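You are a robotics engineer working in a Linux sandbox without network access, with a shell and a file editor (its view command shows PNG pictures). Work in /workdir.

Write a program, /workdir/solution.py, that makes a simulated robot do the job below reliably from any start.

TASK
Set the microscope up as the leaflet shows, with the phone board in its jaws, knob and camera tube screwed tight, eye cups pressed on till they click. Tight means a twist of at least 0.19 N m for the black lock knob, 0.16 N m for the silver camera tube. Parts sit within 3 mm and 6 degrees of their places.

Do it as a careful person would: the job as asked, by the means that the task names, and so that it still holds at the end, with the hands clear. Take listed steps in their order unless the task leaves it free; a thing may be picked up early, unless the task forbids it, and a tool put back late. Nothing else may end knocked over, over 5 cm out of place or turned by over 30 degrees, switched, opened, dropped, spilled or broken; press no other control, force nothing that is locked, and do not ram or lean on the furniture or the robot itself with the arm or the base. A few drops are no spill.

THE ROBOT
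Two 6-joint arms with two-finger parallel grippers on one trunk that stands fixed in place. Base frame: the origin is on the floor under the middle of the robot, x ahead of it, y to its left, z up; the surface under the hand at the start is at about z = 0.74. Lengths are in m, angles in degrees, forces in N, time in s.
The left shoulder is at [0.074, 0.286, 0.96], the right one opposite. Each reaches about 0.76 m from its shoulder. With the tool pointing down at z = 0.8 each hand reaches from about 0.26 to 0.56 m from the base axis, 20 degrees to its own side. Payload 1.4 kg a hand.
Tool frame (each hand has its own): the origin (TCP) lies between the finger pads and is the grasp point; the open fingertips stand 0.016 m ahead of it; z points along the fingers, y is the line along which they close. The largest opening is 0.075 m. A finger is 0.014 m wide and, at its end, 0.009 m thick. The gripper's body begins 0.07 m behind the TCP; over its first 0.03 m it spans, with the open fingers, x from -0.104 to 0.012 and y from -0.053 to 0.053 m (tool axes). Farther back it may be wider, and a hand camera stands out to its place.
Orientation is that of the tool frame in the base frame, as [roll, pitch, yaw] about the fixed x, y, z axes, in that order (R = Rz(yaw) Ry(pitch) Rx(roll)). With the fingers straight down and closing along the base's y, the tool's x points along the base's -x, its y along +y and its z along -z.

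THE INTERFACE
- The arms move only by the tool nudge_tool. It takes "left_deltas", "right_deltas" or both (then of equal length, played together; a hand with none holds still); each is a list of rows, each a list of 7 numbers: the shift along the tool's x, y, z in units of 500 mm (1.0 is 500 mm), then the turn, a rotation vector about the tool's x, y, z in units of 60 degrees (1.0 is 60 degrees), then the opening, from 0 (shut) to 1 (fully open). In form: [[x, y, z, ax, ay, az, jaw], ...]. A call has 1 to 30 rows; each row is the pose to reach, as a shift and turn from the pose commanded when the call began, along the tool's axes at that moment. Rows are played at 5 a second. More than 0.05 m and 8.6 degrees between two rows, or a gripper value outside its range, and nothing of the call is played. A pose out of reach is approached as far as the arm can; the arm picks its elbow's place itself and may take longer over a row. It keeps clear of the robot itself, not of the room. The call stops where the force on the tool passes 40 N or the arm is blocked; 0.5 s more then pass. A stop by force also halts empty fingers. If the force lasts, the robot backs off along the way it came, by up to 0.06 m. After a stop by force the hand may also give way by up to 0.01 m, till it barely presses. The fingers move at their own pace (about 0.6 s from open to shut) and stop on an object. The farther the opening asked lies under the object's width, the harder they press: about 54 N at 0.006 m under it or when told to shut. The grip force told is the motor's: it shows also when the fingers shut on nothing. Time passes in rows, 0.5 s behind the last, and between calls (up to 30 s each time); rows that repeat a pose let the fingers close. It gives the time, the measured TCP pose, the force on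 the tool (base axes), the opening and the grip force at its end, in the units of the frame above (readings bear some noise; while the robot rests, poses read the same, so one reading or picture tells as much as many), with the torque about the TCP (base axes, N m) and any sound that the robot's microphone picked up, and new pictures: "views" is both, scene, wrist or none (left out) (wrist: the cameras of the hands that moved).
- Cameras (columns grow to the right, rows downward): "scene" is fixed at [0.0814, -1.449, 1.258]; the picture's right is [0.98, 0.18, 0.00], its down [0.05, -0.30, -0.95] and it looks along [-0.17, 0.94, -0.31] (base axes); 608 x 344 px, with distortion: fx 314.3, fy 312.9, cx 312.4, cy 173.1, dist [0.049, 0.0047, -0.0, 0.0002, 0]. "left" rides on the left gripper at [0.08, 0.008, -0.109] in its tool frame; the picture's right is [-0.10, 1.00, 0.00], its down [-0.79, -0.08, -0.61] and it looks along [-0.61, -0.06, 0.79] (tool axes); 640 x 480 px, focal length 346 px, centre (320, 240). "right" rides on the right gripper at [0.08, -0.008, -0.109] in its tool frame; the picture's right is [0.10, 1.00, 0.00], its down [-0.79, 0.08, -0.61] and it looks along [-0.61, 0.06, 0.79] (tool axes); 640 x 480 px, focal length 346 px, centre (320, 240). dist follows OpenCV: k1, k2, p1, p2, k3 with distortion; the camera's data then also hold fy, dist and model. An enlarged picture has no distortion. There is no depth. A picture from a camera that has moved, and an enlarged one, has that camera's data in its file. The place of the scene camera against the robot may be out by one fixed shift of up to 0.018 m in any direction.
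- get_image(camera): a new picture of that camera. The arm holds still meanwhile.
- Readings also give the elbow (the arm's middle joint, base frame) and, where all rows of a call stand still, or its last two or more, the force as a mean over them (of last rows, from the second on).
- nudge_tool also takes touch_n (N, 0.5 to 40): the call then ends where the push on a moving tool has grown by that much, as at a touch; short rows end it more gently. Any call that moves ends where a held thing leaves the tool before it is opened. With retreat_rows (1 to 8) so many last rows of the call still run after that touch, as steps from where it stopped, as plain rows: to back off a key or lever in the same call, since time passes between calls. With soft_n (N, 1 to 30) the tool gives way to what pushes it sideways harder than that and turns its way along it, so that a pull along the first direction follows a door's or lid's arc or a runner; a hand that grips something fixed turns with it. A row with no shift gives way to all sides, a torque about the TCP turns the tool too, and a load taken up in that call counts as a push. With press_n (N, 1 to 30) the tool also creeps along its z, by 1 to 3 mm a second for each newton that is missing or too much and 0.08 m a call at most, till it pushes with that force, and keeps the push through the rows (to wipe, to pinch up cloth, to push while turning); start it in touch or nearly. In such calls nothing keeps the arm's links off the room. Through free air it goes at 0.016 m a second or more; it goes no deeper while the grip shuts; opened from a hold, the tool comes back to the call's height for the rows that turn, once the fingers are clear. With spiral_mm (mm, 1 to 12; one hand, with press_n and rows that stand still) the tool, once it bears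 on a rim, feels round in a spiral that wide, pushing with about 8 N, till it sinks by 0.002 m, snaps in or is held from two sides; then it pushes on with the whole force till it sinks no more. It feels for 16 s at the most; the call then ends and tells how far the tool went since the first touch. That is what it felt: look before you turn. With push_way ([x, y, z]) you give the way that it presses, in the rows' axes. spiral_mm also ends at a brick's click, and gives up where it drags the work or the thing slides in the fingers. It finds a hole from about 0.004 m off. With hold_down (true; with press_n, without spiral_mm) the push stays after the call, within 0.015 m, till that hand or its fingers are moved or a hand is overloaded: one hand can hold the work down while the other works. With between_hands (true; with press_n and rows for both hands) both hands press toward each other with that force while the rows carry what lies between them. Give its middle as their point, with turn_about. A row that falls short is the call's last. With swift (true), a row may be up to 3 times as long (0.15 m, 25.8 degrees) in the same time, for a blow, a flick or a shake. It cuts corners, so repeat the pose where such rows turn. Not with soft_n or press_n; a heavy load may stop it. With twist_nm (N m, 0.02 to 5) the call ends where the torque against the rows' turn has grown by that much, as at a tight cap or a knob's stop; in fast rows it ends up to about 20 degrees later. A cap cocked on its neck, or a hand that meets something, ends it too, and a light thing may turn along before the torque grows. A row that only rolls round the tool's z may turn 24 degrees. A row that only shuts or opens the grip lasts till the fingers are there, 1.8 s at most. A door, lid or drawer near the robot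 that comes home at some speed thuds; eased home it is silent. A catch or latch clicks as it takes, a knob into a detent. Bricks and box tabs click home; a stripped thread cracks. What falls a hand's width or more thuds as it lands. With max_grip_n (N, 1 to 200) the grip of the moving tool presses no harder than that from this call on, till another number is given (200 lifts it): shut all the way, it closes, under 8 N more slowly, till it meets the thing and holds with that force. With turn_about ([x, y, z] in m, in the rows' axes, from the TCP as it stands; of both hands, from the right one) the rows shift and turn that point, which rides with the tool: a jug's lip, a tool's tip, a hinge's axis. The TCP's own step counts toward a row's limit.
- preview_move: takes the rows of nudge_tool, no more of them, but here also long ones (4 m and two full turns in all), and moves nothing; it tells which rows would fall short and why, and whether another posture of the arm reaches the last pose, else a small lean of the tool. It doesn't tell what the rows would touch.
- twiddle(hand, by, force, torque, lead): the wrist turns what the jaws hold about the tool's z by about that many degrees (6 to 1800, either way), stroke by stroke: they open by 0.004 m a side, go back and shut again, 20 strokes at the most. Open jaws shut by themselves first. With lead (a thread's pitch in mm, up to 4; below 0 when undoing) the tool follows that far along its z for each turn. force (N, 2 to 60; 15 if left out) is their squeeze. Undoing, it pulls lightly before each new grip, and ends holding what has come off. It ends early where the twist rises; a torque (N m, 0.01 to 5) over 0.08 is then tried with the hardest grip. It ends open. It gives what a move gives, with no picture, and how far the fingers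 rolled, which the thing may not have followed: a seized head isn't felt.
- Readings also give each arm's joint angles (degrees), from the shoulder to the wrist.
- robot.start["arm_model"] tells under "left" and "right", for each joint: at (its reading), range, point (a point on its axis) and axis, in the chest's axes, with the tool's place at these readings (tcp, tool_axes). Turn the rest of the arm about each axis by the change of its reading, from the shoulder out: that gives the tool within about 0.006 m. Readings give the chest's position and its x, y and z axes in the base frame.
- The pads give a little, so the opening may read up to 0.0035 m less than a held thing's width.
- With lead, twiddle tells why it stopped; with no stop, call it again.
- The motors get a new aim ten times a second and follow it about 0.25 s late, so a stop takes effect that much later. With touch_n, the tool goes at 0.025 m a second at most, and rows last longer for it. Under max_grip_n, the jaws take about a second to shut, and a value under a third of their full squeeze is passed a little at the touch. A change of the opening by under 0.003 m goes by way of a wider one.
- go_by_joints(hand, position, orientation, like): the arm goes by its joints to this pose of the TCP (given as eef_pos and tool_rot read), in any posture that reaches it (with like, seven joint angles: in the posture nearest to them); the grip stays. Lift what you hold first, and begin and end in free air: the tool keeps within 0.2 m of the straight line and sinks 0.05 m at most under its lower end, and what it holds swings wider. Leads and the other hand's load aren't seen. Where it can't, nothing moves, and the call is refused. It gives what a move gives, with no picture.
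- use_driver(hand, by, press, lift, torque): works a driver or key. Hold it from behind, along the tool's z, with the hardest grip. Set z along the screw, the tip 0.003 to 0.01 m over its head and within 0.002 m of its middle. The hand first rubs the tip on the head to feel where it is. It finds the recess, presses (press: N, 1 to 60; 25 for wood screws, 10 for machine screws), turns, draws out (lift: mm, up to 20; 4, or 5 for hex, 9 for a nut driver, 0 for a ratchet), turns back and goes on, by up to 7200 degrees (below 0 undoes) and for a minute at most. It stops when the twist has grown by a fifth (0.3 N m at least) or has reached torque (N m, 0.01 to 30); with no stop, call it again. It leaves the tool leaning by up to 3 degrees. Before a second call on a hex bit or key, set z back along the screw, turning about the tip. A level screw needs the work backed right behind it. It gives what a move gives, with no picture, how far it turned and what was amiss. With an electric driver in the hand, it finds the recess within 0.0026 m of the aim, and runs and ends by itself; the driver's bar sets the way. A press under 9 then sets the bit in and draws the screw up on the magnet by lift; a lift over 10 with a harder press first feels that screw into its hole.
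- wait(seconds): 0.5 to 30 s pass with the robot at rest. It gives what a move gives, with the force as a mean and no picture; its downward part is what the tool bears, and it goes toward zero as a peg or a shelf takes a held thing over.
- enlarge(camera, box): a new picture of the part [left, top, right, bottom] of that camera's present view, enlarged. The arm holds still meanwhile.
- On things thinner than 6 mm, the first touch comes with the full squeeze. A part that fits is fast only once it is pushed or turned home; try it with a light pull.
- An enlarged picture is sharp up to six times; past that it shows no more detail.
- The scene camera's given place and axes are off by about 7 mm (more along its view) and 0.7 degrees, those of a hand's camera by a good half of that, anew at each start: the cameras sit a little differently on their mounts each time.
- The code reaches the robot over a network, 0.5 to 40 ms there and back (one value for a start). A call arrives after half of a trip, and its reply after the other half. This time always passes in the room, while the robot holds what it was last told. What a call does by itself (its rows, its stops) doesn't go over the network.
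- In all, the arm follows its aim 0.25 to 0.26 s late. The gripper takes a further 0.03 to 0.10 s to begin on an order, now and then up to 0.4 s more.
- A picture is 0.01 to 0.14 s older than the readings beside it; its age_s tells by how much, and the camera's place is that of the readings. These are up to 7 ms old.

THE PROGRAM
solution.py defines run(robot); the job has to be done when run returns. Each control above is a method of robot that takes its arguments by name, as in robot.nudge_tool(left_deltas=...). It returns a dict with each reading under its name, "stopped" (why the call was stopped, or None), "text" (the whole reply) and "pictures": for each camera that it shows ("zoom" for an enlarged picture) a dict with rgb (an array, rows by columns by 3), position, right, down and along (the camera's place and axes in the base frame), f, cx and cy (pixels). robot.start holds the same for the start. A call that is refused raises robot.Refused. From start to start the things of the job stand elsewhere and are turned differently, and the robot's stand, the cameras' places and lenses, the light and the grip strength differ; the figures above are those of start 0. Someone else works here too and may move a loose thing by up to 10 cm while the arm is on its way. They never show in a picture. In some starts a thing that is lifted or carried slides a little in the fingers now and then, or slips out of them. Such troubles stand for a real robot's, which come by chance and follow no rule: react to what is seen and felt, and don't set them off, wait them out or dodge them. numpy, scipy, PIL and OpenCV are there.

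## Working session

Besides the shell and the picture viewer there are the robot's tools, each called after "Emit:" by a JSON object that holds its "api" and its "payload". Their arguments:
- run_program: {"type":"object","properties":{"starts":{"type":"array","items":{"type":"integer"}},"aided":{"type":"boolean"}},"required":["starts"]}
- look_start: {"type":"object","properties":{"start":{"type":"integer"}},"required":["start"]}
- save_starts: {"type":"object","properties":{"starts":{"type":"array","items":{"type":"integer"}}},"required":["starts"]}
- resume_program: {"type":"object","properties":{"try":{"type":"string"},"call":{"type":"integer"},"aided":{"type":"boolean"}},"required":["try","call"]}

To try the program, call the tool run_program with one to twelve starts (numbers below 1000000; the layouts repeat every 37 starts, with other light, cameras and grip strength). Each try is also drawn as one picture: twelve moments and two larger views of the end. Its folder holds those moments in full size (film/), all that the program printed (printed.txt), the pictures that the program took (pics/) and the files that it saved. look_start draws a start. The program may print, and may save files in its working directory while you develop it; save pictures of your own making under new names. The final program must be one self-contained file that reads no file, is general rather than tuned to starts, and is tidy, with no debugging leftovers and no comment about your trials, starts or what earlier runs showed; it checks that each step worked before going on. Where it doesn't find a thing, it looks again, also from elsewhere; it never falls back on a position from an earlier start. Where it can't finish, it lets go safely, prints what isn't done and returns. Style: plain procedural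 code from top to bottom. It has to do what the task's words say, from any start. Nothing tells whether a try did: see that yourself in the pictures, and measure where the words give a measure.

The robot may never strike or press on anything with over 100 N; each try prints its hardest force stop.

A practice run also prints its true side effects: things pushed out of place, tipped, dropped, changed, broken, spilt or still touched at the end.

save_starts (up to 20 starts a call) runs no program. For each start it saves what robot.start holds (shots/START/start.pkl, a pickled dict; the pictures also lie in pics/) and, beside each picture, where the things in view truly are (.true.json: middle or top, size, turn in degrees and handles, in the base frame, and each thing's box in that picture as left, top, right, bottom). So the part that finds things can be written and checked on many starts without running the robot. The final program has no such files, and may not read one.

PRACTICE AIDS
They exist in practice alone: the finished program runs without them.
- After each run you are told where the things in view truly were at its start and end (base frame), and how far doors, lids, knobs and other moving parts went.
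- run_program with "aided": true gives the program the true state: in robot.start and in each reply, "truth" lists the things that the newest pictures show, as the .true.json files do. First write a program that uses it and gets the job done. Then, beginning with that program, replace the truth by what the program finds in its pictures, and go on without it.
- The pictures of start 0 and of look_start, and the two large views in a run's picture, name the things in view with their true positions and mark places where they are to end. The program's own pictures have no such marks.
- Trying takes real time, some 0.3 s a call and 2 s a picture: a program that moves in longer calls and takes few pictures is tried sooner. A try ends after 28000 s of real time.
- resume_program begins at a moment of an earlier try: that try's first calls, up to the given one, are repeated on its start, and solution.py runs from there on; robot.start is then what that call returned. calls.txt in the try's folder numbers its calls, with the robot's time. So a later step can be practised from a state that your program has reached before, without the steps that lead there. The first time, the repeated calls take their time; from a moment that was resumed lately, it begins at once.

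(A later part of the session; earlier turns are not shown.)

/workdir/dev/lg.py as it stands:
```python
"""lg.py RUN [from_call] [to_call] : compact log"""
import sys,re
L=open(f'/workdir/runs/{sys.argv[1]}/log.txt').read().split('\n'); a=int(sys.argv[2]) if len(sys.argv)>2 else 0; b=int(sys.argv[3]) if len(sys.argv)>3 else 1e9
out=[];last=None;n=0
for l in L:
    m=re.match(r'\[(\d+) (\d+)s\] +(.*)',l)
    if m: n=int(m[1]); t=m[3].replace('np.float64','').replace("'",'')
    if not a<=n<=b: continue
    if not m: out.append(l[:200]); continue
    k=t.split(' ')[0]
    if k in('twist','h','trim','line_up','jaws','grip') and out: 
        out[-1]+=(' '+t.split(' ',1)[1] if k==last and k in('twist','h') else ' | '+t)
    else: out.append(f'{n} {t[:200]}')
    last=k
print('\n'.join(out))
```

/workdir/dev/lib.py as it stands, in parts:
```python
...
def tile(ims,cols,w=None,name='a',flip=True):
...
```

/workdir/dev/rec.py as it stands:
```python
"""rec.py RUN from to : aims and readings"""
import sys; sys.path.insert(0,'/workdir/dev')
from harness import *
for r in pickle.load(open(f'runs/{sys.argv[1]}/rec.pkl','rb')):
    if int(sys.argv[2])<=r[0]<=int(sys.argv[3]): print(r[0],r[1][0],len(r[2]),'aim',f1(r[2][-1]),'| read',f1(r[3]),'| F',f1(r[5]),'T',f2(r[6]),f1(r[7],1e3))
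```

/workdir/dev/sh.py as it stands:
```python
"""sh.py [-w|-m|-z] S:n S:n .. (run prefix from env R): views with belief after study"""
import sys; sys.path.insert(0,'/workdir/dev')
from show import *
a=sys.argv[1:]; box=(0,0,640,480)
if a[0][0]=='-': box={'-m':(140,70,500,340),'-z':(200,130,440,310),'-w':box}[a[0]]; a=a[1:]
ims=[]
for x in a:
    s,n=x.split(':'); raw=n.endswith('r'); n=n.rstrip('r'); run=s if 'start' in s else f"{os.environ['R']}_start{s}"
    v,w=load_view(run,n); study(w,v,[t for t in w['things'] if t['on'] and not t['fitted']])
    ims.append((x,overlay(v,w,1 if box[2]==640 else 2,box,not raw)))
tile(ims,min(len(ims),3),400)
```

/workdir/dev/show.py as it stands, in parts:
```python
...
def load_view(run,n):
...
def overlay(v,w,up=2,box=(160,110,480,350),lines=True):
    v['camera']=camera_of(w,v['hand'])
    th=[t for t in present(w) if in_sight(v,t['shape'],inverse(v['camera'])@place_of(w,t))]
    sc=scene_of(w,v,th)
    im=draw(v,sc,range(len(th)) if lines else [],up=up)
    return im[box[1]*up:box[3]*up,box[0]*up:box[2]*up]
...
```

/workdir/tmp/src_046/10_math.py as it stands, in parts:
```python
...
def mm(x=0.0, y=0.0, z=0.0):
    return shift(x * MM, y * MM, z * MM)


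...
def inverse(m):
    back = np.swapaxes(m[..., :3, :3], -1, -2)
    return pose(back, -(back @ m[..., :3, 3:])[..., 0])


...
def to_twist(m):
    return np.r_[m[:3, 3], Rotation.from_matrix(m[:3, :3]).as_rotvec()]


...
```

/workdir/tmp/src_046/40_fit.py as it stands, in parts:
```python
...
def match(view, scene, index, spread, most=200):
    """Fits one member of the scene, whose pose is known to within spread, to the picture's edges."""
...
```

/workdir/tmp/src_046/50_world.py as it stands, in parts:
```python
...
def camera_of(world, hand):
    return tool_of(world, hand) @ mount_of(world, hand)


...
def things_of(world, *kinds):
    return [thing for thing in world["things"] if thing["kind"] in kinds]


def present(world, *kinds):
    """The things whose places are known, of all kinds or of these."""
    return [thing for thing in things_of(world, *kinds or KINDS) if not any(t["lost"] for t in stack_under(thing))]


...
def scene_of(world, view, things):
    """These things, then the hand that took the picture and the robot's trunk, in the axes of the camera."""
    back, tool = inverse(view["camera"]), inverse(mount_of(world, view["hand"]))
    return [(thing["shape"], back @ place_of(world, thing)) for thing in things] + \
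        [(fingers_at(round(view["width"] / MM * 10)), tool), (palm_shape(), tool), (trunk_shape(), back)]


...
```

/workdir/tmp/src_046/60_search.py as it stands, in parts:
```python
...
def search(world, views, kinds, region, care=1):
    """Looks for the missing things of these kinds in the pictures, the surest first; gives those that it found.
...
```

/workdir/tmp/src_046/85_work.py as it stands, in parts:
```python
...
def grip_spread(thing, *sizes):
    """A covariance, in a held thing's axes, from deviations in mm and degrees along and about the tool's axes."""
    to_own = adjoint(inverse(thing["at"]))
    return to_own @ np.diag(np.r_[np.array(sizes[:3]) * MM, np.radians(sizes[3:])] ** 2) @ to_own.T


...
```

```bash
cd /workdir && python dev/lg.py 046_start29 428 484 | cut -c1-200 | head -60; python dev/rec.py 046_start29 432 460 | cut -c1-200; R=046 python dev/sh.py 29:432 29:437 29:473 29:481 29:483 29:816 29:825 29:850 29:854; ls runs/046_start29/v4[2-9]*.pkl runs/046_start29/v8*.pkl | sed 's#runs/046_start29/##g' | tr '\n' ' '
```

```text
428 jaws 28.9 0.0
429 follow 45.0 off(world) -0.6 -0.5 -0.9 ang 0.1 F 3.9 -8.0 -0.1
430 look lamp 0.60/1.5 [0.9 -0.3 -1.5 | 1.2 -0.3 0.2]
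430 STATE s4 after lamp
430 MOVE sleeve (right, (1.11), 378.5 -326.4 rest 0, tilt, 45, 10.4 19.3 142.8 -5.3 129.3 51.9)
430 MOVE knob (right, (1.13), 403.2 -245.0 rest 0, tilt, 0, 3.0 37.2 109.1 34.1 89.3 58.4)
430 MOVE body (right, (0.64), 497.1 -112.4 rest 0, tilt, 7, 26.9 56.1 59.5 60.1 83.3 -59.0)
430 MOVE camera (left, (1.46), 190.6 90.9 rest 0, tilt, 30, 34.8 36.9 116.0 50.9 66.8 46.0)
430 MOVE cup (right, (1.83), 290.7 105.3 rest 0, tilt, 0, 55.5 53.8 71.3 55.0 89.1 81.2)
430 MOVE column (left, (1.41), 496.9 131.2 rest 0, tilt, 38, 27.1 34.2 99.3 21.1 116.1 42.9)
432 look column 0.69/0.5 [0.5 1.0 -0.2 | 0.1 -0.0 -0.0]
433 follow 37.0 off(world) -1.0 1.3 -2.5 ang 0.5 F -6.0 2.2 0.5 | trim 0.7 -0.0 -0.3 jolt 0.0 | jaws 23.8 56.1
436 follow 30.0 off(world) -2.1 0.6 -2.9 ang 0.7 F -0.3 0.1 -5.6 | grip (0.79, slid, 3.5)
437 look column 0.79/0.9 [1.4 0.3 0.8 | 0.2 -0.6 -0.1]
437 MOVE column (left, (0.4), goal, tilt, 37, 43.5 41.7 81.1 30.4 63.1 -36.2)
438 FAR 0.4 0.9 -1.4 -6.2 -2.9 -0.3 None
440 FAR 0.7 1.0 -2.0 -7.3 -3.9 -0.8 None
442 FAR 0.8 1.0 -1.9 -7.3 -4.0 -0.7 None
442 PRINT Trying again: the arm found no free way.
442 MOVE column (left, (3.26), goal, tilt, 37, 43.5 41.7 81.1 30.4 63.0 -36.2)
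444 FAR 0.9 0.9 -1.7 -7.4 -3.8 -0.5 None
446 FAR 1.0 0.9 -0.2 -7.5 -3.8 -0.6 None
448 FAR 1.0 0.9 0.0 -7.5 -3.8 0.1 None
448 PRINT Trying again: the arm found no free way.
448 MOVE column (left, (4.41), 292.7 156.6 rest 0, tilt, 37, 16.9 1.2 137.1 31.4 53.4 -66.5)
452 FAR -0.4 2.6 2.9 -2.2 6.5 -2.4 None
454 FAR -0.6 2.6 3.3 -1.6 7.2 -2.8 None
454 PRINT Trying again: the arm found no free way.
454 MOVE column (left, (4.61), 292.7 156.6 rest 0, tilt, 37, 21.9 -9.4 149.0 11.3 67.2 -29.3)
456 FAR 0.1 1.3 2.6 0.7 6.2 -0.6 None
460 PRINT Trying again: the arm found no free way.
460 MOVE column (left, (4.73), 292.7 156.6 rest 0, tilt, 37, 45.0 14.9 120.5 58.3 124.9 110.9)
466 FAR 0.6 2.5 2.3 -6.4 -6.2 1.4 None
466 PRINT Trying again: the arm found no free way.
466 MOVE column (left, (4.79), 292.7 156.6 rest 0, tilt, 37, 16.6 14.2 121.7 56.6 52.6 -104.1)
473 PRINT Trying again: the arm found no free way.
473 MOVE column (left, (4.95), 545.0 437.1 rest 0, tilt, 37, -13.8 36.6 96.8 12.3 99.8 15.3) | grip (0.76, slid, 17.3)
477 look column 0.76/0.8 [-24.8 -0.3 -1.2 | -0.3 14.6 -0.2]
478 follow 23.0 off(world) 27.2 9.9 49.6 ang 10.1 F -4.7 -2.6 12.5 | jaws 35.5 0.2
480 follow 45.0 off(world) 1.3 0.6 1.4 ang 0.3 F 4.3 1.6 -1.0
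481 look column 0.59/3.5 [-6.7 -0.7 -3.5 | 0.2 0.4 -1.6]
481 MOVE column (left, (3.13), 577.6 448.1 rest 0, tilt, 23, -15.5 55.2 56.5 48.5 95.2 15.2)
483 look column 0.64/3.2 [-3.6 2.1 -4.1 | -0.1 0.3 1.3]
484 follow 37.0 off(world) -0.8 -0.5 -3.1 ang 0.6 F -8.3 -3.1 0.2
432 l 2 aim 29.9 28.1 100.7 27.1 117.3 45.8 | read 30.0 26.8 100.5 27.4 117.9 46.1 | F -1.3 -0.6 2.7 T 0.07 0.06 0.07 39.8
433 l 14 aim 26.6 35.5 98.4 20.2 115.4 42.4 | read 27.0 34.6 99.3 21.3 116.2 43.2 | F -6.0 2.2 0.5 T 0.05 0.01 0.08 39.8
434 l 2 aim 27.0 32.8 99.2 20.1 116.2 42.4 | read 27.0 34.4 99.3 20.9 116.1 43.0 | F 3.2 -0.9 -1.5 T 0.07 0.04 0.00 39.8
435 l 4 aim 27.0 32.8 99.2 20.1 116.2 42.4 | read 27.0 34.3 99.3 20.8 116.2 42.8 | F 3.4 -2.1 0.0 T 0.01 0.00 0.01 23.8
436 l 9 aim 27.0 28.9 94.9 26.5 116.8 42.8 | read 27.0 31.6 96.5 27.0 116.2 42.9 | F -0.3 0.1 -5.6 T -0.04 -0.03 -0.03 23.8
437 l 2 aim 27.0 28.9 94.9 26.5 116.8 42.8 | read 27.0 31.6 96.5 27.2 116.2 42.9 | F 0.1 0.6 -6.0 T -0.01 -0.06 -0.01 23.8
438 l 24 aim 43.4 37.1 74.1 38.1 62.4 -36.3 | read 43.0 36.2 75.4 44.3 65.2 -36.0 | F -4.1 4.6 -0.2 T 0.41 0.09 -0.02 23.5
440 l 1 aim 43.8 37.3 73.2 37.1 61.4 -36.8 | read 43.1 36.3 75.2 44.4 65.2 -36.0 | F -6.2 9.2 -0.6 T 0.43 0.11 -0.01 23.5
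442 l 1 aim 43.8 37.5 73.1 37.1 60.9 -36.9 | read 43.0 36.5 75.0 44.4 64.9 -36.2 | F -7.0 8.3 -1.4 T 0.46 0.09 0.00 23.5
444 l 1 aim 44.0 37.7 73.1 37.1 60.9 -36.8 | read 43.0 36.7 74.7 44.5 64.7 -36.2 | F -6.6 10.4 0.5 T 0.44 0.11 -0.01 23.5
446 l 1 aim 44.1 37.8 74.4 37.1 60.9 -36.9 | read 43.1 36.9 74.6 44.5 64.7 -36.3 | F 0.3 4.0 3.7 T 0.53 0.15 -0.03 23.5
448 l 1 aim 44.2 37.8 74.5 37.1 60.9 -36.1 | read 43.1 36.9 74.5 44.6 64.7 -36.2 | F -0.5 6.8 2.6 T 0.49 0.11 -0.11 23.5
450 l 16 aim 17.3 -1.9 132.2 37.5 51.6 -66.7 | read 17.5 -4.5 130.4 40.1 47.3 -65.1 | F -3.6 1.2 14.3 T 0.31 0.28 0.00 23.5
452 l 1 aim 16.9 -1.6 133.4 37.5 53.5 -67.5 | read 17.3 -4.2 130.4 39.7 47.0 -65.1 | F -2.3 0.6 16.4 T 0.30 0.32 0.05 23.4
454 l 1 aim 16.8 -1.6 133.9 37.5 54.0 -67.9 | read 17.4 -4.2 130.6 39.2 46.8 -65.0 | F -1.3 -1.8 17.8 T 0.29 0.28 0.05 23.4
456 l 8 aim 22.2 -14.2 145.4 17.9 68.1 -29.8 | read 22.2 -15.5 142.7 17.2 61.9 -29.2 | F 0.0 -1.0 12.3 T 0.09 0.44 -0.07 23.4
458 l 1 aim 21.6 -13.0 145.4 19.9 68.1 -30.7 | read 22.0 -15.5 142.8 16.9 62.4 -28.4 | F -2.4 -0.7 12.9 T 0.03 0.41 0.02 23.4
460 l 1 aim 21.6 -13.0 145.4 20.8 68.1 -30.7 | read 22.1 -15.4 142.8 16.9 62.5 -28.5 | F -2.3 -1.2 11.5 T -0.03 0.35 -0.01 23.4
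v421.pkl v423.pkl v430.pkl v432.pkl v437.pkl v477.pkl v481.pkl v483.pkl v488.pkl v490.pkl v800.pkl v803.pkl v81.pkl v810.pkl v816.pkl v821.pkl v823.pkl v825.pkl v828.pkl v833.pkl v835.pkl v845.pkl v85.pkl v850.pkl v854.pkl v857.pkl v867.pkl v88.pkl v886.pkl Traceback (most recent call last):
  File "/workdir/dev/sh.py", line 9, in <module>
    v,w=load_view(run,n); study(w,v,[t for t in w['things'] if t['on'] and not t['fitted']])
        ~~~~~~~~~^^^^^^^
  File "/workdir/dev/show.py", line 5, in load_view
    v,things,w=pickle.load(open(f'/workdir/runs/{run}/v{n}.pkl','rb'))
                           ~~~~^^^^^^^^^^^^^^^^^^^^^^^^^^^^^^^^^^^^^^
FileNotFoundError: [Errno 2] No such file or directory: '/workdir/runs/046_start29/v473.pkl'
```

```bash
cd /workdir && R=046 python dev/sh.py 29:432 29:437 29:477 29:481 29:483 29:816 29:825 29:850 29:854
```

```text
(no output)
```

View /workdir/tmp/a.png

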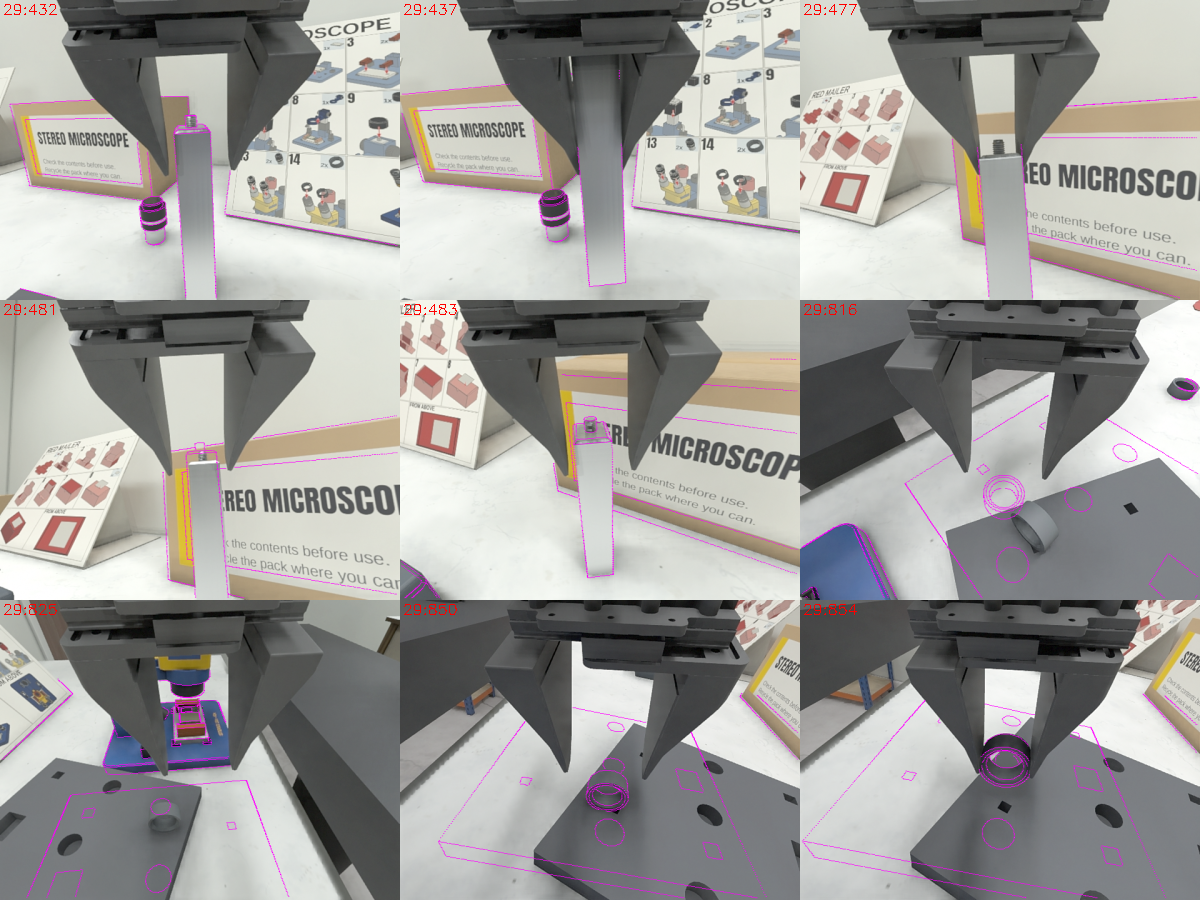

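```bash
cd /workdir && grep -n -A4 '"cup"\|"column"' src/30_parts.py | head -30; cat src/40_fit.py | sed -n '/^def match/,$p'; cat dev/show.py; python dev/lg.py 046_start29 854 925 | cut -c1-170 | head -40
```

```text
def match(view, scene, index, spread, most=200):
    """Fits one member of the scene, whose pose is known to within spread, to the picture's edges."""
    shape, start = scene[index]
    scene, at, prior = list(scene), start, np.linalg.inv(spread)
    line = outline(view, scene, index, most // 2)
    if line is None:
        return None
    slopes = edge_slopes(view, line, at)
    doubt = np.sqrt(np.percentile(((slopes @ spread) * slopes).sum(1), 80))
    grain = np.hypot(0.7, 0.00025 * view["f"] / max(apply(at, shape["middle"])[2], 0.05))
    stages = [(0, 6)] * int(doubt > 2.5 * grain) + [(18, 8)] * int(doubt > 10 * grain) + \
        [(8, 4)] * int(doubt > 1.5 * grain) + [(4, 2), (2.5, 1.2)]
    for reach, scale in stages:
        found = find_edges(view, line, round(reach * grain)) if reach else \
            find_shift(view, line, int(min(3 * doubt, 130)), doubt)
        for _ in range(4):
            miss, weight = edge_misses(view, line, at, found, scale * grain)
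            slopes = edge_slopes(view, line, at)
            trust = weight * min(1, 70 / len(miss)) / (0.6 * scale * grain) ** 2
            information, pull = slopes.T @ (slopes * trust[:, None]), slopes.T @ (trust * miss)
            step = np.linalg.solve(information + prior, pull - prior @ to_twist(inverse(start) @ at))
            at = at @ from_twist(step)
        scene[index] = shape, at
        line = outline(view, scene, index, most)
        if line is None:
            return None
    weight = edge_misses(view, line, at, find_edges(view, line, round(2.5 * grain)), 2 * grain)[1]
    moved = to_twist(inverse(start) @ at)
    softer = np.linalg.inv(np.eye(6) + information @ model_spread(shape, at))
    tempered = np.linalg.solve(softer @ information + prior, softer @ (information + prior) @ moved)
    slid = norm(project(view, apply(at, line["points"])) - project(view, apply(start, line["points"]))).mean()
    return {"at": at, "information": softer @ information, "moved": tempered, "surprise": np.sqrt(tempered @ prior @ tempered),
            "fit": np.average(weight, weights=sureness(line["change"])), "shown": line["shown"],
            "length": line["length"], "slid": slid}


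def model_spread(shape, at):
    """How far a fit is out because the shape is not quite the thing's; its distance, told by its size, is out most."""
    middle = apply(at, shape["middle"])
    spread = np.diag([0.0001 ** 2] * 3 + [(0.00025 / shape["radius"]) ** 2] * 3)
    spread[:3, :3] += np.outer(middle, middle) * (0.0004 / shape["radius"]) ** 2
    to_own = adjoint(inverse(at) @ pose(None, middle))
    return to_own @ spread @ to_own.T
"""show.py run n1 n2 .. [-z zoom] : views with the belief after study"""
import sys; sys.path.insert(0,'/workdir/dev')
from lib import *
def load_view(run,n):
    v,things,w=pickle.load(open(f'/workdir/runs/{run}/v{n}.pkl','rb'))
    v['tones']=cv2.GaussianBlur(tones_of(v['rgb'].astype(np.float32)),(0,0),.7)
    by={t['slot']:t for t in things}
    for t in things:
        t['shape']=shape_of(t['kind'])
        if isinstance(t['on'],int): t['on']=by[t['on']]
    w['things']=things
    return v,w
def overlay(v,w,up=2,box=(160,110,480,350),lines=True):
    v['camera']=camera_of(w,v['hand'])
    th=[t for t in present(w) if in_sight(v,t['shape'],inverse(v['camera'])@place_of(w,t))]
    sc=scene_of(w,v,th)
    im=draw(v,sc,range(len(th)) if lines else [],up=up)
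    return im[box[1]*up:box[3]*up,box[0]*up:box[2]*up]
if __name__=='__main__':
    a=sys.argv[1:]; box=(200,120,440,300); W=520
    if a[0]=='-w': a=a[1:]; box=(0,0,640,480)
    if a[0]=='-m': a=a[1:]; box=(140,70,500,340)
    ims=[]
    for n in a[1:]:
        raw=n.endswith('r'); n=n.rstrip('r')
        v,w=load_view(a[0],n); study(w,v,[t for t in w['things'] if t['on'] and not t['fitted']])
        ims.append((n,overlay(v,w,1 if box[2]==640 else 2,box,not raw)))
    tile(ims,2 if len(ims)>1 else 1,W)
854 grip (0.51, slid, 1.1) | grip (0.51, slid, 1.2)
854 look cup 0.51/1.3 [0.4 0.0 0.7 | -0.4 1.4 0.0]
854 MOVE cup (right, (1.37), goal, tilt, 69, -0.3 2.8 138.2 57.6 21.5 39.4) | grip (0.48, slid, 1.2) | grip (0.48, slid, 1.3)
857 look base 0.81/0.9 ; body 0.64/1.9 ; arm 0.52/1.0 ; column None ; eyepiece 0.84/2.0 | line_up miss 0.55
860 follow 10.5 off(world) -2.1 0.4 7.5 ang 1.9 F -3.4 -1.9 4.4 | h 1.9
862 FAR -0.8 1.4 0.5 -6.4 7.3 0.5 None
863 FAR -1.0 2.0 0.6 -8.9 10.4 0.6 None
864 FAR -1.2 2.5 0.8 -11.8 14.0 0.8 None | h 1.1 1.1
866 follow 12.6 off(world) -0.2 0.4 0.4 ang 0.4 F -0.7 0.1 -1.2 | grip (0.53, slid, 0.5) | grip (0.53, slid, 0.6)
867 look base 0.79/0.5 ; body 0.62/2.0 ; arm None ; column None ; eyepiece 0.86/1.0 | line_up miss 0.80
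870 follow 10.5 off(world) -1.6 0.3 7.5 ang 2.1 F -4.0 -1.6 5.5 | h 1.6
872 FAR -0.8 1.4 0.3 -6.4 7.3 0.4 None
873 FAR -0.9 1.6 0.6 -9.2 10.3 1.0 None
874 FAR -1.3 2.2 0.8 -12.1 14.0 0.8 None | h 0.8 0.8
876 follow 13.0 off(world) 0.2 -0.0 0.5 ang 0.3 F 2.4 -2.0 -0.4 | line_up miss 0.47
879 follow 10.5 off(world) -2.9 0.8 9.4 ang 3.4 F -5.4 -2.5 6.0 | h 4.1
881 FAR -0.6 1.4 0.6 -6.0 6.8 0.5 None
882 FAR -0.8 1.9 0.7 -8.3 10.0 0.8 None
883 FAR -1.1 2.4 0.8 -11.1 13.7 1.3 None | h 1.6 1.6
885 follow 12.2 off(world) 0.8 0.4 0.9 ang 0.3 F 2.8 -3.3 -0.9 | grip (0.55, slid, 0.4) | grip (0.54, slid, 0.5)
886 look base 0.80/0.8 ; body 0.65/2.1 ; arm None ; column None ; eyepiece 0.82/0.6 | line_up miss 0.78
888 follow 10.5 off(world) -3.2 1.0 9.1 ang 3.6 F -4.9 -2.9 5.1 | h 4.0
890 FAR -0.7 1.3 0.3 -6.2 6.8 0.5 None
891 FAR -0.9 1.9 0.5 -8.5 9.9 0.5 None
892 FAR -1.2 2.2 0.9 -11.5 13.6 1.4 None | h 1.4 1.4
894 follow 12.6 off(world) 0.3 0.2 1.0 ang 0.3 F 2.8 -1.8 -0.5 | line_up miss 0.78
897 follow 10.5 off(world) -0.9 0.3 7.6 ang 2.3 F -4.6 -0.2 4.6 | h 1.5
899 FAR -0.7 1.2 0.3 -6.4 7.5 0.6 None
900 FAR -0.9 1.7 0.5 -9.0 10.5 0.7 None
901 FAR -1.2 2.0 0.8 -12.0 14.2 0.9 None | h 0.9 0.9
903 follow 13.0 off(world) 0.5 -0.1 0.2 ang 0.4 F 2.6 -3.0 0.4 | grip (0.54, slid, 0.4) | grip (0.53, slid, 0.5)
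904 look base 0.79/0.7 ; body 0.63/1.6 ; arm None ; column None ; eyepiece 0.85/0.8 | line_up miss 0.81
907 follow 10.5 off(world) -2.8 1.1 7.1 ang 1.8 F -3.2 -0.2 4.3 | h 1.8
909 FAR -0.7 1.2 0.3 -6.4 7.5 0.3 None
910 FAR -1.0 1.5 0.7 -9.1 10.5 0.7 None
911 FAR -1.3 2.0 0.8 -12.0 14.2 0.7 None | h 0.6 0.6
913 follow 13.2 off(world) -0.4 0.2 0.4 ang 0.4 F 2.4 -2.1 -0.4 | line_up miss 0.43
916 follow 10.5 off(world) -4.3 1.8 11.8 ang 3.5 F -2.8 -2.5 7.2 | h 7.0 7.0 7.0
917 follow 7.3 off(world) 0.1 0.4 0.6 ang 0.5 F 3.1 0.7 -0.1
917 PRINT Trying again: the cup did not go in.
```

```bash
cd /workdir && grep -n -i "cup\|column\|eyepiece" src/30_parts.py src/35_kinds.py | cut -c1-260; cat > tmp/colslide.py <<'E'
import sys,glob,re; sys.path.insert(0,'/workdir/dev')
from show import *
for run in sorted(glob.glob('runs/04[3-6]_start*')):
    try: log=open(run+'/log.txt').read()
    except: continue
    m=re.search(r'\[(\d+) [^\]]*\] +STATE s4',log); m2=re.search(r'\[(\d+) [^\]]*\] +STATE s5',log)
    if not(m and m2): continue
    for n in range(int(m[1]),int(m2[1])+1):
        if not os.path.exists(f'{run}/v{n}.pkl'): continue
        v,w=load_view(run[5:],n)
        col=things_of(w,'column')[0]
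        if col['on']!=v['hand']: continue
        v['camera']=camera_of(w,v['hand'])
        scene=scene_of(w,v,[col]+[t for t in present(w) if t is not col])
        wide=grip_spread(col,3,.3,3,.7,7,.7); out=[]
        for d in (0,15,30,45,60):
            sc=[(col['shape'],scene[0][1]@mm(z=-d))]+scene[1:]
            f=match(v,sc,0,4*wide if d else wide)
            if f:
                t=to_twist(inverse(scene[0][1])@f['at'])
                out.append(f"{f['fit']:.2f}/{f['length']:.0f}/{t[2]*1e3:.0f}")
            else: out.append('-')
        print(run[5:],n,'grip z',round(inverse(col['at'])[2,3]*1e3),*out)
E
python tmp/colslide.py
```

```text
src/30_parts.py:50:def column_pieces():
src/30_parts.py:95:def eyepiece_pieces():
src/30_parts.py:100:def cup_pieces():
src/35_kinds.py:4:TRAY_HOLES = [(("column",), (0, 85), (15.4, 12.4), 5)] + [(("lamp",), (x, 85), (6.4, 6.4), 5) for x in (-80, 80)] + \
src/35_kinds.py:5:    [(("eyepiece", "camera"), (x, 0), (11.9, 0), 5) for x in (-80, 0, 80)] + \
src/35_kinds.py:49:    "lamp": (lamp_pieces, 1, 0.04), "column": (column_pieces, 2, 0.24), "sleeve": (sleeve_pieces, 2, 0.09),
src/35_kinds.py:52:    "eyepiece": (eyepiece_pieces, ROUND, 0.04), "cup": (cup_pieces, ROUND, 0.01),
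src/35_kinds.py:57:PALE = ("plate", "column")
src/35_kinds.py:58:PAIRS = ("jaw", "lamp", "eyepiece", "cup")
043_start11 296 grip z 120 0.67/862/2 0.54/834/-4 0.37/808/-17 0.27/730/-40 0.26/706/-45
043_start11 298 grip z 120 0.75/866/1 0.58/836/-5 0.49/706/-30 0.48/650/-37 0.48/660/-54
043_start12 846 grip z 122 0.83/697/0 0.67/700/-8 0.58/751/-25 0.49/713/-38 0.41/677/-54
043_start12 849 grip z 122 0.83/707/-0 0.69/710/-15 0.60/757/-24 0.55/733/-41 0.45/675/-55
043_start12 864 grip z 90 0.84/491/1 0.76/466/-14 0.71/540/-15 0.50/708/-45 0.48/682/-57
043_start12 866 grip z 90 0.91/480/1 0.74/454/-16 0.51/722/-27 0.53/702/-41 0.51/680/-56
043_start13 427 grip z 121 0.74/904/0 0.73/904/-0 0.37/824/-20 0.26/784/-29 0.17/786/-47
043_start13 429 grip z 121 0.77/900/-0 0.58/864/-7 0.40/730/-25 0.37/650/-38 0.33/642/-53
043_start14 431 grip z 91 0.86/499/0 0.68/548/-15 0.46/777/-29 0.46/748/-45 0.46/738/-54
043_start14 433 grip z 90 0.92/500/0 0.74/460/-15 0.47/774/-30 0.49/744/-48 0.48/726/-56
043_start15 442 grip z 128 0.68/668/1 0.68/572/-10 0.53/502/-18 0.53/504/-18 0.31/214/-63
043_start15 444 grip z 128 0.75/652/-1 0.57/564/-10 0.45/508/-20 0.29/382/-42 0.33/442/-58
043_start15 455 grip z 121 0.70/868/-0 0.70/864/-0 0.41/808/-15 0.31/714/-37 0.38/902/-52
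043_start15 457 grip z 121 0.80/864/-0 0.63/840/-6 0.42/810/-14 0.48/678/-38 0.53/816/-54
043_start17 314 grip z 92 0.87/552/2 0.68/666/-11 0.47/808/-25 0.48/795/-46 0.46/769/-52
043_start17 316 grip z 91 0.84/543/1 0.61/579/-9 0.48/803/-28 0.47/796/-43 0.46/770/-55
043_start18 305 grip z 92 0.91/559/1 0.75/674/-15 0.66/760/-27 0.62/750/-44 0.64/732/-52
043_start18 307 grip z 91 0.92/544/1 0.70/668/-15 0.60/754/-27 0.60/744/-46 0.58/724/-54
043_start2 360 grip z 121 0.71/972/0 0.71/971/0 0.38/822/-22 0.30/754/-33 0.25/726/-49
043_start2 362 grip z 121 0.77/962/-0 0.55/941/-7 0.44/822/-22 0.40/714/-38 0.33/718/-51
044_start38 343 grip z 122 0.72/846/0 0.71/846/0 0.41/804/-22 0.21/740/-37 0.14/702/-54
044_start38 345 grip z 122 0.80/848/0 0.80/846/0 0.50/812/-22 0.47/762/-23 0.29/696/-47
044_start38 359 grip z 91 0.85/511/1 0.86/516/1 0.49/802/-26 0.48/792/-41 0.48/762/-56
044_start38 361 grip z 90 0.81/521/-1 0.57/585/-13 0.40/802/-28 0.41/775/-43 0.40/750/-56
044_start41 273 grip z 91 0.75/514/2 0.57/673/-13 0.40/827/-27 0.39/804/-39 0.39/786/-51
044_start41 275 grip z 90 0.79/506/1 0.79/506/1 0.45/792/-28 0.44/786/-41 0.44/748/-56
044_start42 373 grip z 88 0.83/581/1 0.85/472/-15 0.59/686/-28 0.59/682/-38 0.52/747/-55
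044_start42 375 grip z 87 0.86/588/1 0.81/472/-15 0.58/692/-27 0.53/744/-44 0.53/745/-58
044_start43 274 grip z 123 0.69/640/1 0.69/638/1 0.47/561/-3 0.23/460/-37 0.16/542/-62
044_start43 276 grip z 123 0.87/914/0 0.66/888/-5 0.58/796/-19 0.56/710/-34 0.54/704/-51
044_start44 394 grip z 120 0.81/675/-0 0.68/684/-8 0.60/705/-24 0.55/642/-39 0.40/665/-55
044_start44 396 grip z 120 0.83/678/0 0.84/680/0 0.57/681/-29 0.48/692/-42 0.46/685/-45
044_start46 268 grip z 122 0.78/848/1 0.78/846/1 0.32/782/-12 0.37/780/-27 0.17/744/-58
044_start46 270 grip z 122 0.84/846/0 0.83/844/0 0.49/826/-20 0.45/810/-22 0.31/678/-51
044_start46 284 grip z 122 0.80/935/0 0.57/914/-6 0.45/878/-21 0.44/742/-40 0.41/720/-53
044_start46 286 grip z 122 0.75/930/-0 0.57/908/-7 0.43/806/-19 0.39/694/-39 0.34/684/-53
044_start47 349 grip z 91 0.92/505/1 0.69/646/-13 0.57/756/-25 0.52/736/-46 0.50/712/-55
044_start47 351 grip z 91 0.90/512/1 0.90/513/0 0.54/764/-26 0.55/742/-49 0.52/718/-55
044_start48 268 grip z 122 0.70/935/0 0.68/1141/0 0.33/824/-24 0.29/716/-41 0.27/730/-48
044_start48 270 grip z 122 0.84/929/-0 0.66/1093/-7 0.62/1014/-23 0.60/902/-34 0.58/865/-49
044_start53 390 grip z 124 0.70/1039/-0 0.69/1048/-1 0.56/959/-9 0.38/758/-35 0.34/740/-51
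044_start53 392 grip z 123 0.78/1045/-1 0.63/889/-14 0.57/838/-22 0.55/752/-38 0.48/722/-54
044_start54 351 grip z 90 0.75/492/0 0.61/521/-10 0.36/794/-25 0.37/754/-45 0.37/728/-59
044_start54 353 grip z 90 0.84/491/0 0.60/586/-16 0.45/785/-29 0.47/749/-45 0.46/720/-59
044_start56 290 grip z 88 0.71/573/1 0.73/472/-15 0.45/730/-30 0.43/740/-40 0.45/724/-53
044_start56 292 grip z 87 0.79/595/-1 0.64/496/-15 0.46/722/-26 0.41/738/-44 0.42/720/-57
044_start56 302 grip z 88 0.74/328/-0 0.74/312/-15 0.54/494/-25 0.44/598/-40 0.45/584/-56
046_start20 396 grip z 92 0.82/581/-0 0.59/749/-13 0.46/819/-25 0.44/810/-39 0.42/768/-56
046_start20 398 grip z 92 0.76/524/-0 0.51/699/-15 0.44/786/-27 0.42/774/-44 0.43/764/-49
046_start21 413 grip z 122 0.79/980/-0 0.79/979/-0 0.46/832/-22 0.41/752/-36 0.35/726/-51
046_start21 415 grip z 122 0.83/982/-0 0.83/980/-0 0.43/812/-25 0.40/736/-39 0.35/722/-52
046_start22 338 grip z 91 0.79/566/0 0.58/688/-15 0.45/778/-26 0.43/773/-40 0.41/737/-53
046_start22 340 grip z 90 0.87/586/1 0.69/696/-15 0.60/782/-27 0.57/777/-45 0.58/749/-52
046_start23 305 grip z 87 0.72/614/0 0.64/502/-15 0.48/678/-27 0.41/748/-41 0.41/755/-53
046_start23 307 grip z 86 0.78/606/0 0.70/498/-15 0.55/690/-28 0.47/744/-45 0.45/745/-57
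046_start24 280 grip z 121 0.69/862/-0 0.69/860/-0 0.34/792/-20 0.25/750/-32 0.21/732/-47
046_start24 282 grip z 121 0.81/864/0 0.64/842/-5 0.47/764/-20 0.47/650/-35 0.43/642/-50
046_start25 350 grip z 92 0.81/570/1 0.76/522/-6 0.49/796/-26 0.46/790/-40 0.46/766/-52
046_start25 352 grip z 91 0.86/503/-0 0.85/506/-1 0.42/788/-26 0.41/780/-41 0.41/760/-52
046_start26 278 grip z 122 0.70/953/0 0.69/953/0 0.41/932/-11 0.32/754/-41 0.26/718/-56
046_start26 280 grip z 122 0.73/957/0 0.58/951/-7 0.40/836/-25 0.36/766/-38 0.33/712/-57
046_start27 276 grip z 123 0.72/948/1 0.72/948/1 0.27/832/-21 0.26/818/-30 0.19/824/-43
046_start27 278 grip z 122 0.77/948/0 0.49/892/-11 0.37/792/-25 0.31/706/-37 0.26/696/-51
046_start28 267 grip z 92 0.83/500/0 0.65/548/-15 0.50/710/-18 0.46/742/-43 0.45/724/-52
046_start28 269 grip z 91 0.95/499/1 0.76/528/-15 0.56/772/-26 0.57/744/-47 0.57/718/-55
046_start29 437 grip z 93 0.79/574/1 0.79/578/1 0.50/788/-24 0.47/780/-41 0.46/754/-49
046_start29 477 grip z 92 0.76/490/-1 0.58/660/-13 0.55/686/-30 0.61/686/-42 0.74/706/-53
046_start29 488 grip z 94 0.79/541/-1 0.70/637/-4 0.44/890/-24 0.41/870/-37 0.33/844/-48
046_start29 490 grip z 95 0.82/542/-0 0.74/834/-10 0.61/815/-25 0.60/746/-42 0.54/696/-53
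046_start31 225 grip z 92 0.87/585/1 0.75/630/-13 0.58/799/-27 0.60/763/-45 0.56/725/-56
046_start31 227 grip z 91 0.92/568/1 0.69/672/-15 0.60/752/-27 0.61/751/-43 0.56/722/-57
```

```bash
cd /workdir && sed -n 48,54p src/30_parts.py; sed -n 95,104p src/30_parts.py; sed -n 44,105p src/35_kinds.py; cat > tmp/z.py <<'E'
import sys; sys.path.insert(0,'/workdir/dev')
from show import *
run='046_start29'
ims=[]
for n,box in (('816',(200,130,360,250)),('850',(240,110,400,230)),('854',(240,160,400,280)),('857',(240,160,400,280)),('833',(240,160,400,280)),('828',(240,110,400,230))):
    v,w=load_view(run,n)
    ims.append((n,overlay(v,w,3,box,False)))
tile(ims,3,420)
E
python tmp/z.py
```

```text
def column_pieces():
    return [prism([(0, 0, 0), (12.7, 9.7, 0), (15, 12, 2.3), (15, 12, 143.8), (12.7, 9.7, 146), (0, 0, 146)], "silver"),
            drum(4, 146, 154, "steel", sides=16)]


def eyepiece_pieces():
    barrel = [(0, 22), (15, 22), (15, 29.3), (15, 32.7), (15, 45.5), (12, 45.5), (12, 50.7), (10.7, 52), (0, 52)]
    return [drum(11.5, 0, 23, "silver", bevel=2), lathe(barrel, ["black"] * 2 + ["white"] + ["black"] * 4 + ["glass"])]


def cup_pieces():
    return [lathe([(12.3, 0), (17, 0), (17, 15), (14.8, 15), (12.3, 12.5), (12.3, 0)], "rubber")]


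def finger_pieces(width):
ROUND = 24
KINDS = {
    "base": (base_pieces, 1, 1.5), "tray": (tray_pieces, 1, 0), "leaflet": (leaflet_pieces, 1, 0),
    "carton": (carton_pieces, 1, 0), "box": (box_pieces, 1, 0), "stand": (stand_pieces, 2, 0),
    "plate": (plate_pieces, 2, 0.07), "jaw": (jaw_pieces, 1, 0.02), "board": (board_pieces, 1, 0.01),
    "lamp": (lamp_pieces, 1, 0.04), "column": (column_pieces, 2, 0.24), "sleeve": (sleeve_pieces, 2, 0.09),
    "arm": (arm_pieces, 1, 0.25), "knob": (knob_pieces, ROUND, 0.03), "body": (body_pieces, 1, 0.64),
    "tube": (tube_pieces, ROUND, 0.03), "camera": (camera_pieces, ROUND, 0.06),
    "eyepiece": (eyepiece_pieces, ROUND, 0.04), "cup": (cup_pieces, ROUND, 0.01),
}
BYSTANDERS = ("leaflet", "carton", "box")
LANDMARKS = set(KINDS) - {"stand", *BYSTANDERS}
TOP_HEAVY = ("jaw", "lamp")
PALE = ("plate", "column")
PAIRS = ("jaw", "lamp", "eyepiece", "cup")


@functools.cache
def shape_of(kind):
    return build(KINDS[kind][0]())


@functools.cache
def fingers_at(tenths):
    return build(finger_pieces(tenths * MM / 10))


@functools.cache
def palm_shape():
    return build(palm_pieces())


@functools.cache
def trunk_shape():
    return build([block(175, 444, 800, 879, "hand")])


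def likenesses(kind):
    """The turns about its own z that leave a thing looking the same."""
    return turn("z", np.arange(KINDS[kind][1]) * 360 / KINDS[kind][1])


@functools.cache
def rest_poses(kind):
    """The ways in which a thing can lie on a flat surface, upright first, and by how many degrees each stands a tip."""
    shape, centre = shape_of(kind), shape_of(kind)["centre"]
    planes = np.unique(ConvexHull(shape["points"]).equations.round(5), axis=0)
    heights = -planes[:, :3] @ centre - planes[:, 3]
    downs, rests, firmness = [], [], []
    for k in np.argsort(planes[:, 2] + heights * 1e-3):
        down = unit(planes[k, :3])
        others = planes[angle_between(planes[:, :3], down) > 0.5]
        slants = np.sin(np.radians(angle_between(others[:, :3], down)))
        margin = (-(others[:, :3] @ (centre + down * heights[k]) + others[:, 3]) / np.maximum(slants, 1e-6)).min()
        if margin > -1e-5 and all(angle_between(likenesses(kind)[:, :3, :3] @ down, old).min() > 12 for old in downs):
            downs.append(down)
            axis = np.cross(down, -UP)
            lying = turn(axis if norm(axis) > 1e-4 else "x", angle_between(down, -UP))
            middle = apply(lying, shape["middle"])
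            rests.append(shift(-middle[0], -middle[1], -apply(lying, shape["points"])[:, 2].min()) @ lying)
            firmness.append(np.degrees(np.arctan2(margin, heights[k])))
    return rests, firmness
```

View /workdir/tmp/a.png

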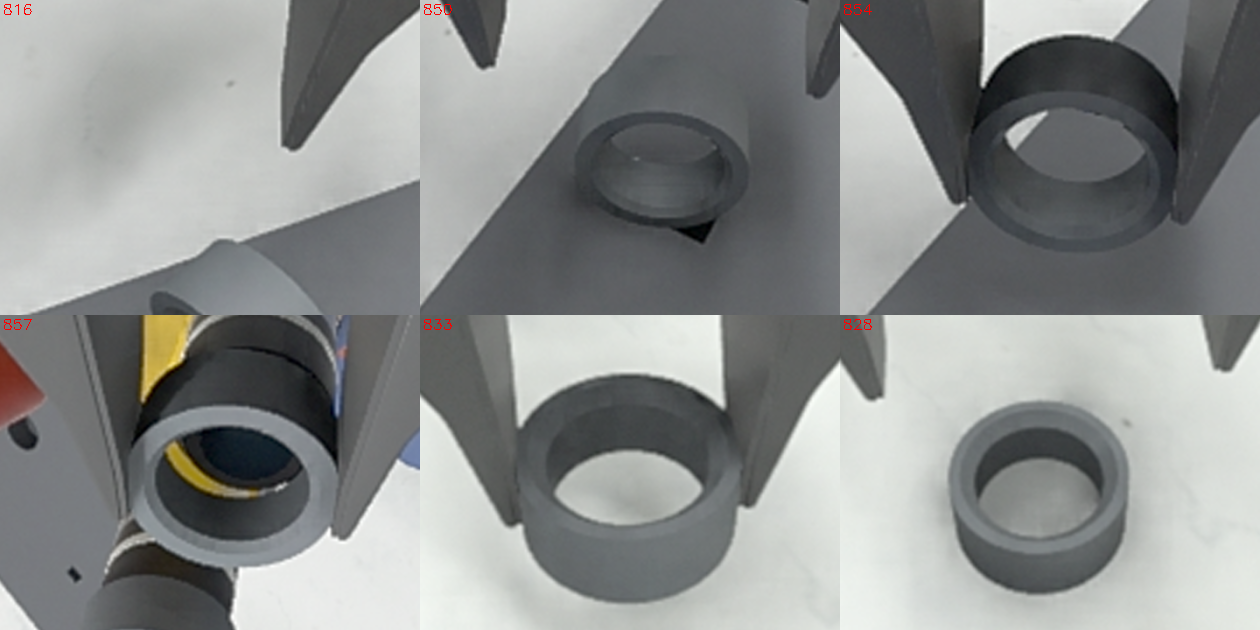

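```bash
cd /workdir && python dev/lg.py 046_start24 0 2000 | awk '/STATE s12/{p=1} p' | cut -c1-170 | grep -v "^[0-9]* look $" | head -60; echo; python dev/lg.py 046_start23 0 2000 | awk '/STATE s8/{p=1} /STATE s9/{p=0} p' | cut -c1-170 | grep -v "^[0-9]* look $" | head -36
```

```text
566 STATE s12 after eyepiece
566 MOVE cup (left, (5.89), 365.1 249.4 rest 0, tilt, 0, 2.8 31.7 119.0 30.0 91.1 60.4)
570 look cup 0.83/0.4 [0.2 -0.6 -0.0 | 0.1 -0.0 0.2]
571 follow 37.0 off(world) 0.2 -0.1 -0.7 ang 0.4 F 0.0 1.6 1.8 | jaws 32.0 53.7
573 follow 30.0 off(world) -1.3 0.1 -0.3 ang 0.5 F 0.3 0.5 -2.3 | grip (0.79, slid, 0.2)
574 look cup 0.79/0.3 [0.1 -0.0 -0.0 | 0.2 -0.1 -0.0]
574 MOVE cup (left, (4.76), 326.4 16.3 rest 0, tilt, 0, 40.9 41.1 95.5 43.7 90.3 69.6) | grip (0.73, slid, 0.0)
577 follow 23.0 off(world) 0.5 0.1 2.8 ang 0.2 F 0.6 0.6 5.2 | jaws 44.7 0.0
579 follow 45.0 off(world) -1.1 0.9 -0.8 ang 0.4 F 0.1 0.6 -1.3
580 look cup 0.85/0.4 [-0.4 0.5 0.0 | 0.1 -0.0 -0.1]
580 MOVE cup (right, (1.77), 326.9 17.1 rest 0, tilt, 0, 44.3 44.6 88.5 45.5 88.3 70.6)
585 look cup 0.83/0.2 [0.1 -0.1 0.0 | 0.0 -0.1 0.1]
586 follow 37.0 off(world) 0.5 0.0 -0.1 ang 0.3 F 0.6 -0.5 1.2 | jaws 32.1 53.6
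588 follow 30.0 off(world) -0.1 -0.7 -0.3 ang 0.3 F 0.0 0.3 -2.7 | grip (0.70, slid, 4.3)
589 look cup 0.70/0.8 [-1.3 -0.4 -1.0 | 0.0 -0.2 -0.0]
589 MOVE cup (right, (0.48), goal, tilt, 26, 44.4 -24.5 123.0 61.5 106.7 8.5) | grip (0.71, slid, 0.1)
591 look base 0.79/1.0 ; body 0.61/1.4 ; arm 0.59/0.8 ; column None ; eyepiece 0.83/0.6 | line_up miss 0.68
594 SOUND [heard: snap]
594 follow 10.5 off(world) -2.7 -0.4 4.6 ang 0.4 F -3.5 2.6 10.3 | h -0.7 | jaws 45.2 0.0
598 follow 45.0 off(world) -0.2 0.0 0.1 ang 0.2 F 0.2 -2.5 -4.3
599 look cup 0.90/0.2 [0.0 -0.2 -0.0 | 0.2 0.1 0.1]
599 MOVE cup (right, (12.33), 369.0 -27.6 rest 90, tilt, 4, 43.7 48.9 80.4 51.9 85.3 -49.4)
601 look cup 0.11/1.8 [2.0 2.6 -3.0 | -0.0 -0.0 -0.3]
601 PRINT Trying again: the cup is not where it was.
601 FIND AGAIN cup
607 guesses cup 3 3 0.28/86 0.24/93 0.24/93 0.18/87 0.18/93
613 guesses cup 3 3 0.25/0 0.18/99 0.18/180 0.18/98 0.15/83
613 FOUND cup 364.5 -16.3 768.5 tilt 0
613 look cup 0.17/0.6 [2.2 -1.1 -0.0 | 0.0 -0.0 0.1]
613 look cup 0.18/1.1 [3.8 -3.2 -0.5 | -0.1 -0.0 0.5]
613 look cup 0.19/0.5 [-1.5 -1.0 -0.4 | -0.1 0.1 -1.0]
613 MOVE cup (right, (1.78), 364.5 -16.3 rest 0, tilt, 0, 48.8 45.6 86.4 46.6 88.3 -73.1)
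615 look cup 0.18/0.9 [2.9 2.6 -0.0 | 0.1 0.1 -0.4]
615 PRINT Trying again: the cup is not where it was.
615 FIND AGAIN cup
621 guesses cup 3 3 0.27/88 0.26/87 0.25/85 0.18/86 0.18/94
627 guesses cup 3 3 0.32/0 0.26/93 0.26/90 0.25/90 0.25/180
627 FOUND cup 455.6 59.5 768.5 tilt 0
627 look cup 0.39/1.8 [-4.9 -5.9 -1.2 | -0.1 0.1 -0.6]
627 look cup 0.38/1.5 [0.5 -6.6 -1.1 | -0.2 0.0 0.7]
627 look cup 0.42/0.2 [0.3 1.0 0.2 | 0.0 0.0 -0.1]
627 MOVE cup (right, (2.3), 455.6 59.5 rest 0, tilt, 15, 33.5 61.5 60.4 51.2 74.3 107.3)
629 look cup 0.22/1.5 [-4.3 5.2 -0.1 | -0.1 0.0 -1.1]
629 PRINT Trying again: the cup is not where it was.
629 FIND AGAIN cup
639 guesses cup 3 3 
645 guesses cup 3 3 0.36*/68 0.35*/90 0.33*/103 0.33/88 0.29/91
645 FOUND cup 460.2 213.7 756.7 tilt 68
645 look cup 0.48/0.9 [-0.2 0.5 -0.6 | -3.0 3.0 0.0]
645 look cup 0.55/1.1 [-1.7 -1.6 -0.7 | -0.4 0.5 0.2]
645 MOVE cup (left, (6.39), 467.2 211.1 rest 63, tilt, 49, 9.4 30.7 140.6 -39.2 80.1 -18.3)
647 look cup 0.16/2.6 [-4.0 5.5 -2.4 | 1.9 0.1 0.8]
647 PRINT Trying again: the cup is not where it was.
647 FIND AGAIN cup
653 guesses cup 3 3 0.76/1 0.61/180 0.27/90 0.24/90 0.22/90
653 FOUND cup 466.9 217.2 747.5 tilt 0
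653 look cup 0.84/0.5 [-1.5 -1.0 0.0 | -0.0 -0.1 0.4]
653 look cup 0.80/1.2 [1.8 -0.1 0.7 | 0.0 -0.2 0.1]
653 look cup 0.82/0.9 [0.6 1.5 -0.0 | 0.0 -0.1 0.2]
653 MOVE cup (left, (5.93), 466.0 217.0 rest 0, tilt, 0, 6.3 48.8 86.7 44.9 90.8 64.1)

466 STATE s8 after knob
466 MOVE body (right, (6.74), 579.7 -112.8 rest 0, tilt, 19, 23.2 64.2 44.1 56.1 83.8 -59.3)
469 look body 0.54/1.0 [-0.5 -1.4 -0.9 | -0.2 -0.1 -0.1]
470 follow 37.0 off(world) 0.6 -1.0 -0.5 ang 0.5 F -8.9 -4.2 -0.1 | jaws 58.8 48.3 | jaws 68.9 0.0
473 follow 45.0 off(world) -2.1 -0.9 -5.6 ang 0.8 F 4.6 2.4 -1.4
473 PRINT Trying again: the fingers did not close on the body as they should.
473 FIND AGAIN body
479 guesses body 3 3 0.49/1 0.42*/1 0.08/60 0.07*/63 0.03*/32
479 FOUND body 581.1 -115.5 802.0 tilt 0
479 look body 0.59/0.6 [0.9 -1.9 -0.5 | -0.2 0.0 0.2]
479 look body 0.46/1.0 [-1.5 1.9 -0.2 | 0.1 0.1 0.1]
479 look body 0.64/0.9 [0.0 1.9 -0.3 | 0.1 0.0 0.1]
479 MOVE body (right, (10.42), 582.1 -113.9 rest 0, tilt, 38, 15.4 68.3 36.6 60.7 57.3 -62.2)
481 look body 0.56/0.7 [-0.9 -1.0 0.2 | -0.1 -0.1 -0.2]
482 follow 37.0 off(world) 3.6 -0.5 4.2 ang 0.7 F -5.3 -1.4 0.5 | trim 3.7 -1.0 3.7 jolt 0.0 | trim 2.5 -2.4 1.9 jolt 0.3 | trim -0.0 -0.8 1.9 jolt 0.0 | jaws 55.4 51.0
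487 follow 30.0 off(world) -3.3 -1.5 -11.1 ang 1.6 F -7.4 -1.4 -6.8 | grip (0.59, slid, 7.4) | grip (0.60, slid, 7.4)
488 look body 0.59/0.7 [-0.2 2.2 0.5 | -0.0 -0.0 -0.1]
488 MOVE body (right, (4.79), 411.2 -360.5 rest 0, tilt, 38, -15.0 17.4 127.1 8.5 66.4 -37.9) | grip (0.68, slid, 0.3)
491 follow 23.0 off(world) -0.9 -0.8 4.0 ang 0.5 F -1.4 -0.9 2.0 | jaws 66.6 0.1
493 follow 45.0 off(world) 0.6 -0.4 -0.8 ang 0.2 F 0.2 1.2 -3.4
494 look body 0.58/1.8 [1.6 0.0 1.6 | -0.1 -0.2 -1.1]
494 MOVE body (right, (0.66), 409.5 -362.6 rest 0, tilt, 7, -6.9 32.2 102.6 41.4 88.0 -34.5)
496 look body 0.59/0.6 [-1.1 -0.0 0.1 | -0.1 0.0 0.1]
497 follow 37.0 off(world) 0.4 -0.1 0.5 ang 0.2 F 0.2 -1.2 1.8 | jaws 55.8 50.7
499 follow 30.0 off(world) -3.2 0.3 -0.3 ang 0.6 F -0.9 -0.1 -8.9 | grip (0.62, slid, 1.7)
500 look body 0.62/0.6 [-0.2 -0.1 0.2 | 0.1 0.1 -0.1]
500 MOVE body (right, (0.23), goal, tilt, 8, 38.8 38.4 70.3 67.3 96.6 38.5) | grip (0.60, slid, 0.3) | grip (0.60, slid, 0.3)
502 look base 0.74/0.4 ; arm 0.68/2.8 ; column None | line_up miss 1.35
507 follow 11.0 off(world) 0.9 0.6 -3.1 ang 0.5 F 6.8 4.9 -4.0 | h 28.5 28.5 28.5
508 follow 32.5 off(world) -0.7 0.6 5.5 ang 0.2 F 2.3 3.4 4.4 | h -0.6 | jaws 66.7 0.0
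510 follow 45.0 off(world) -0.8 -0.4 -0.1 ang 0.5 F 0.3 -0.2 -1.9
511 look body 0.58/0.9 [0.2 -0.9 0.1 | 1.0 0.1 0.9]
```

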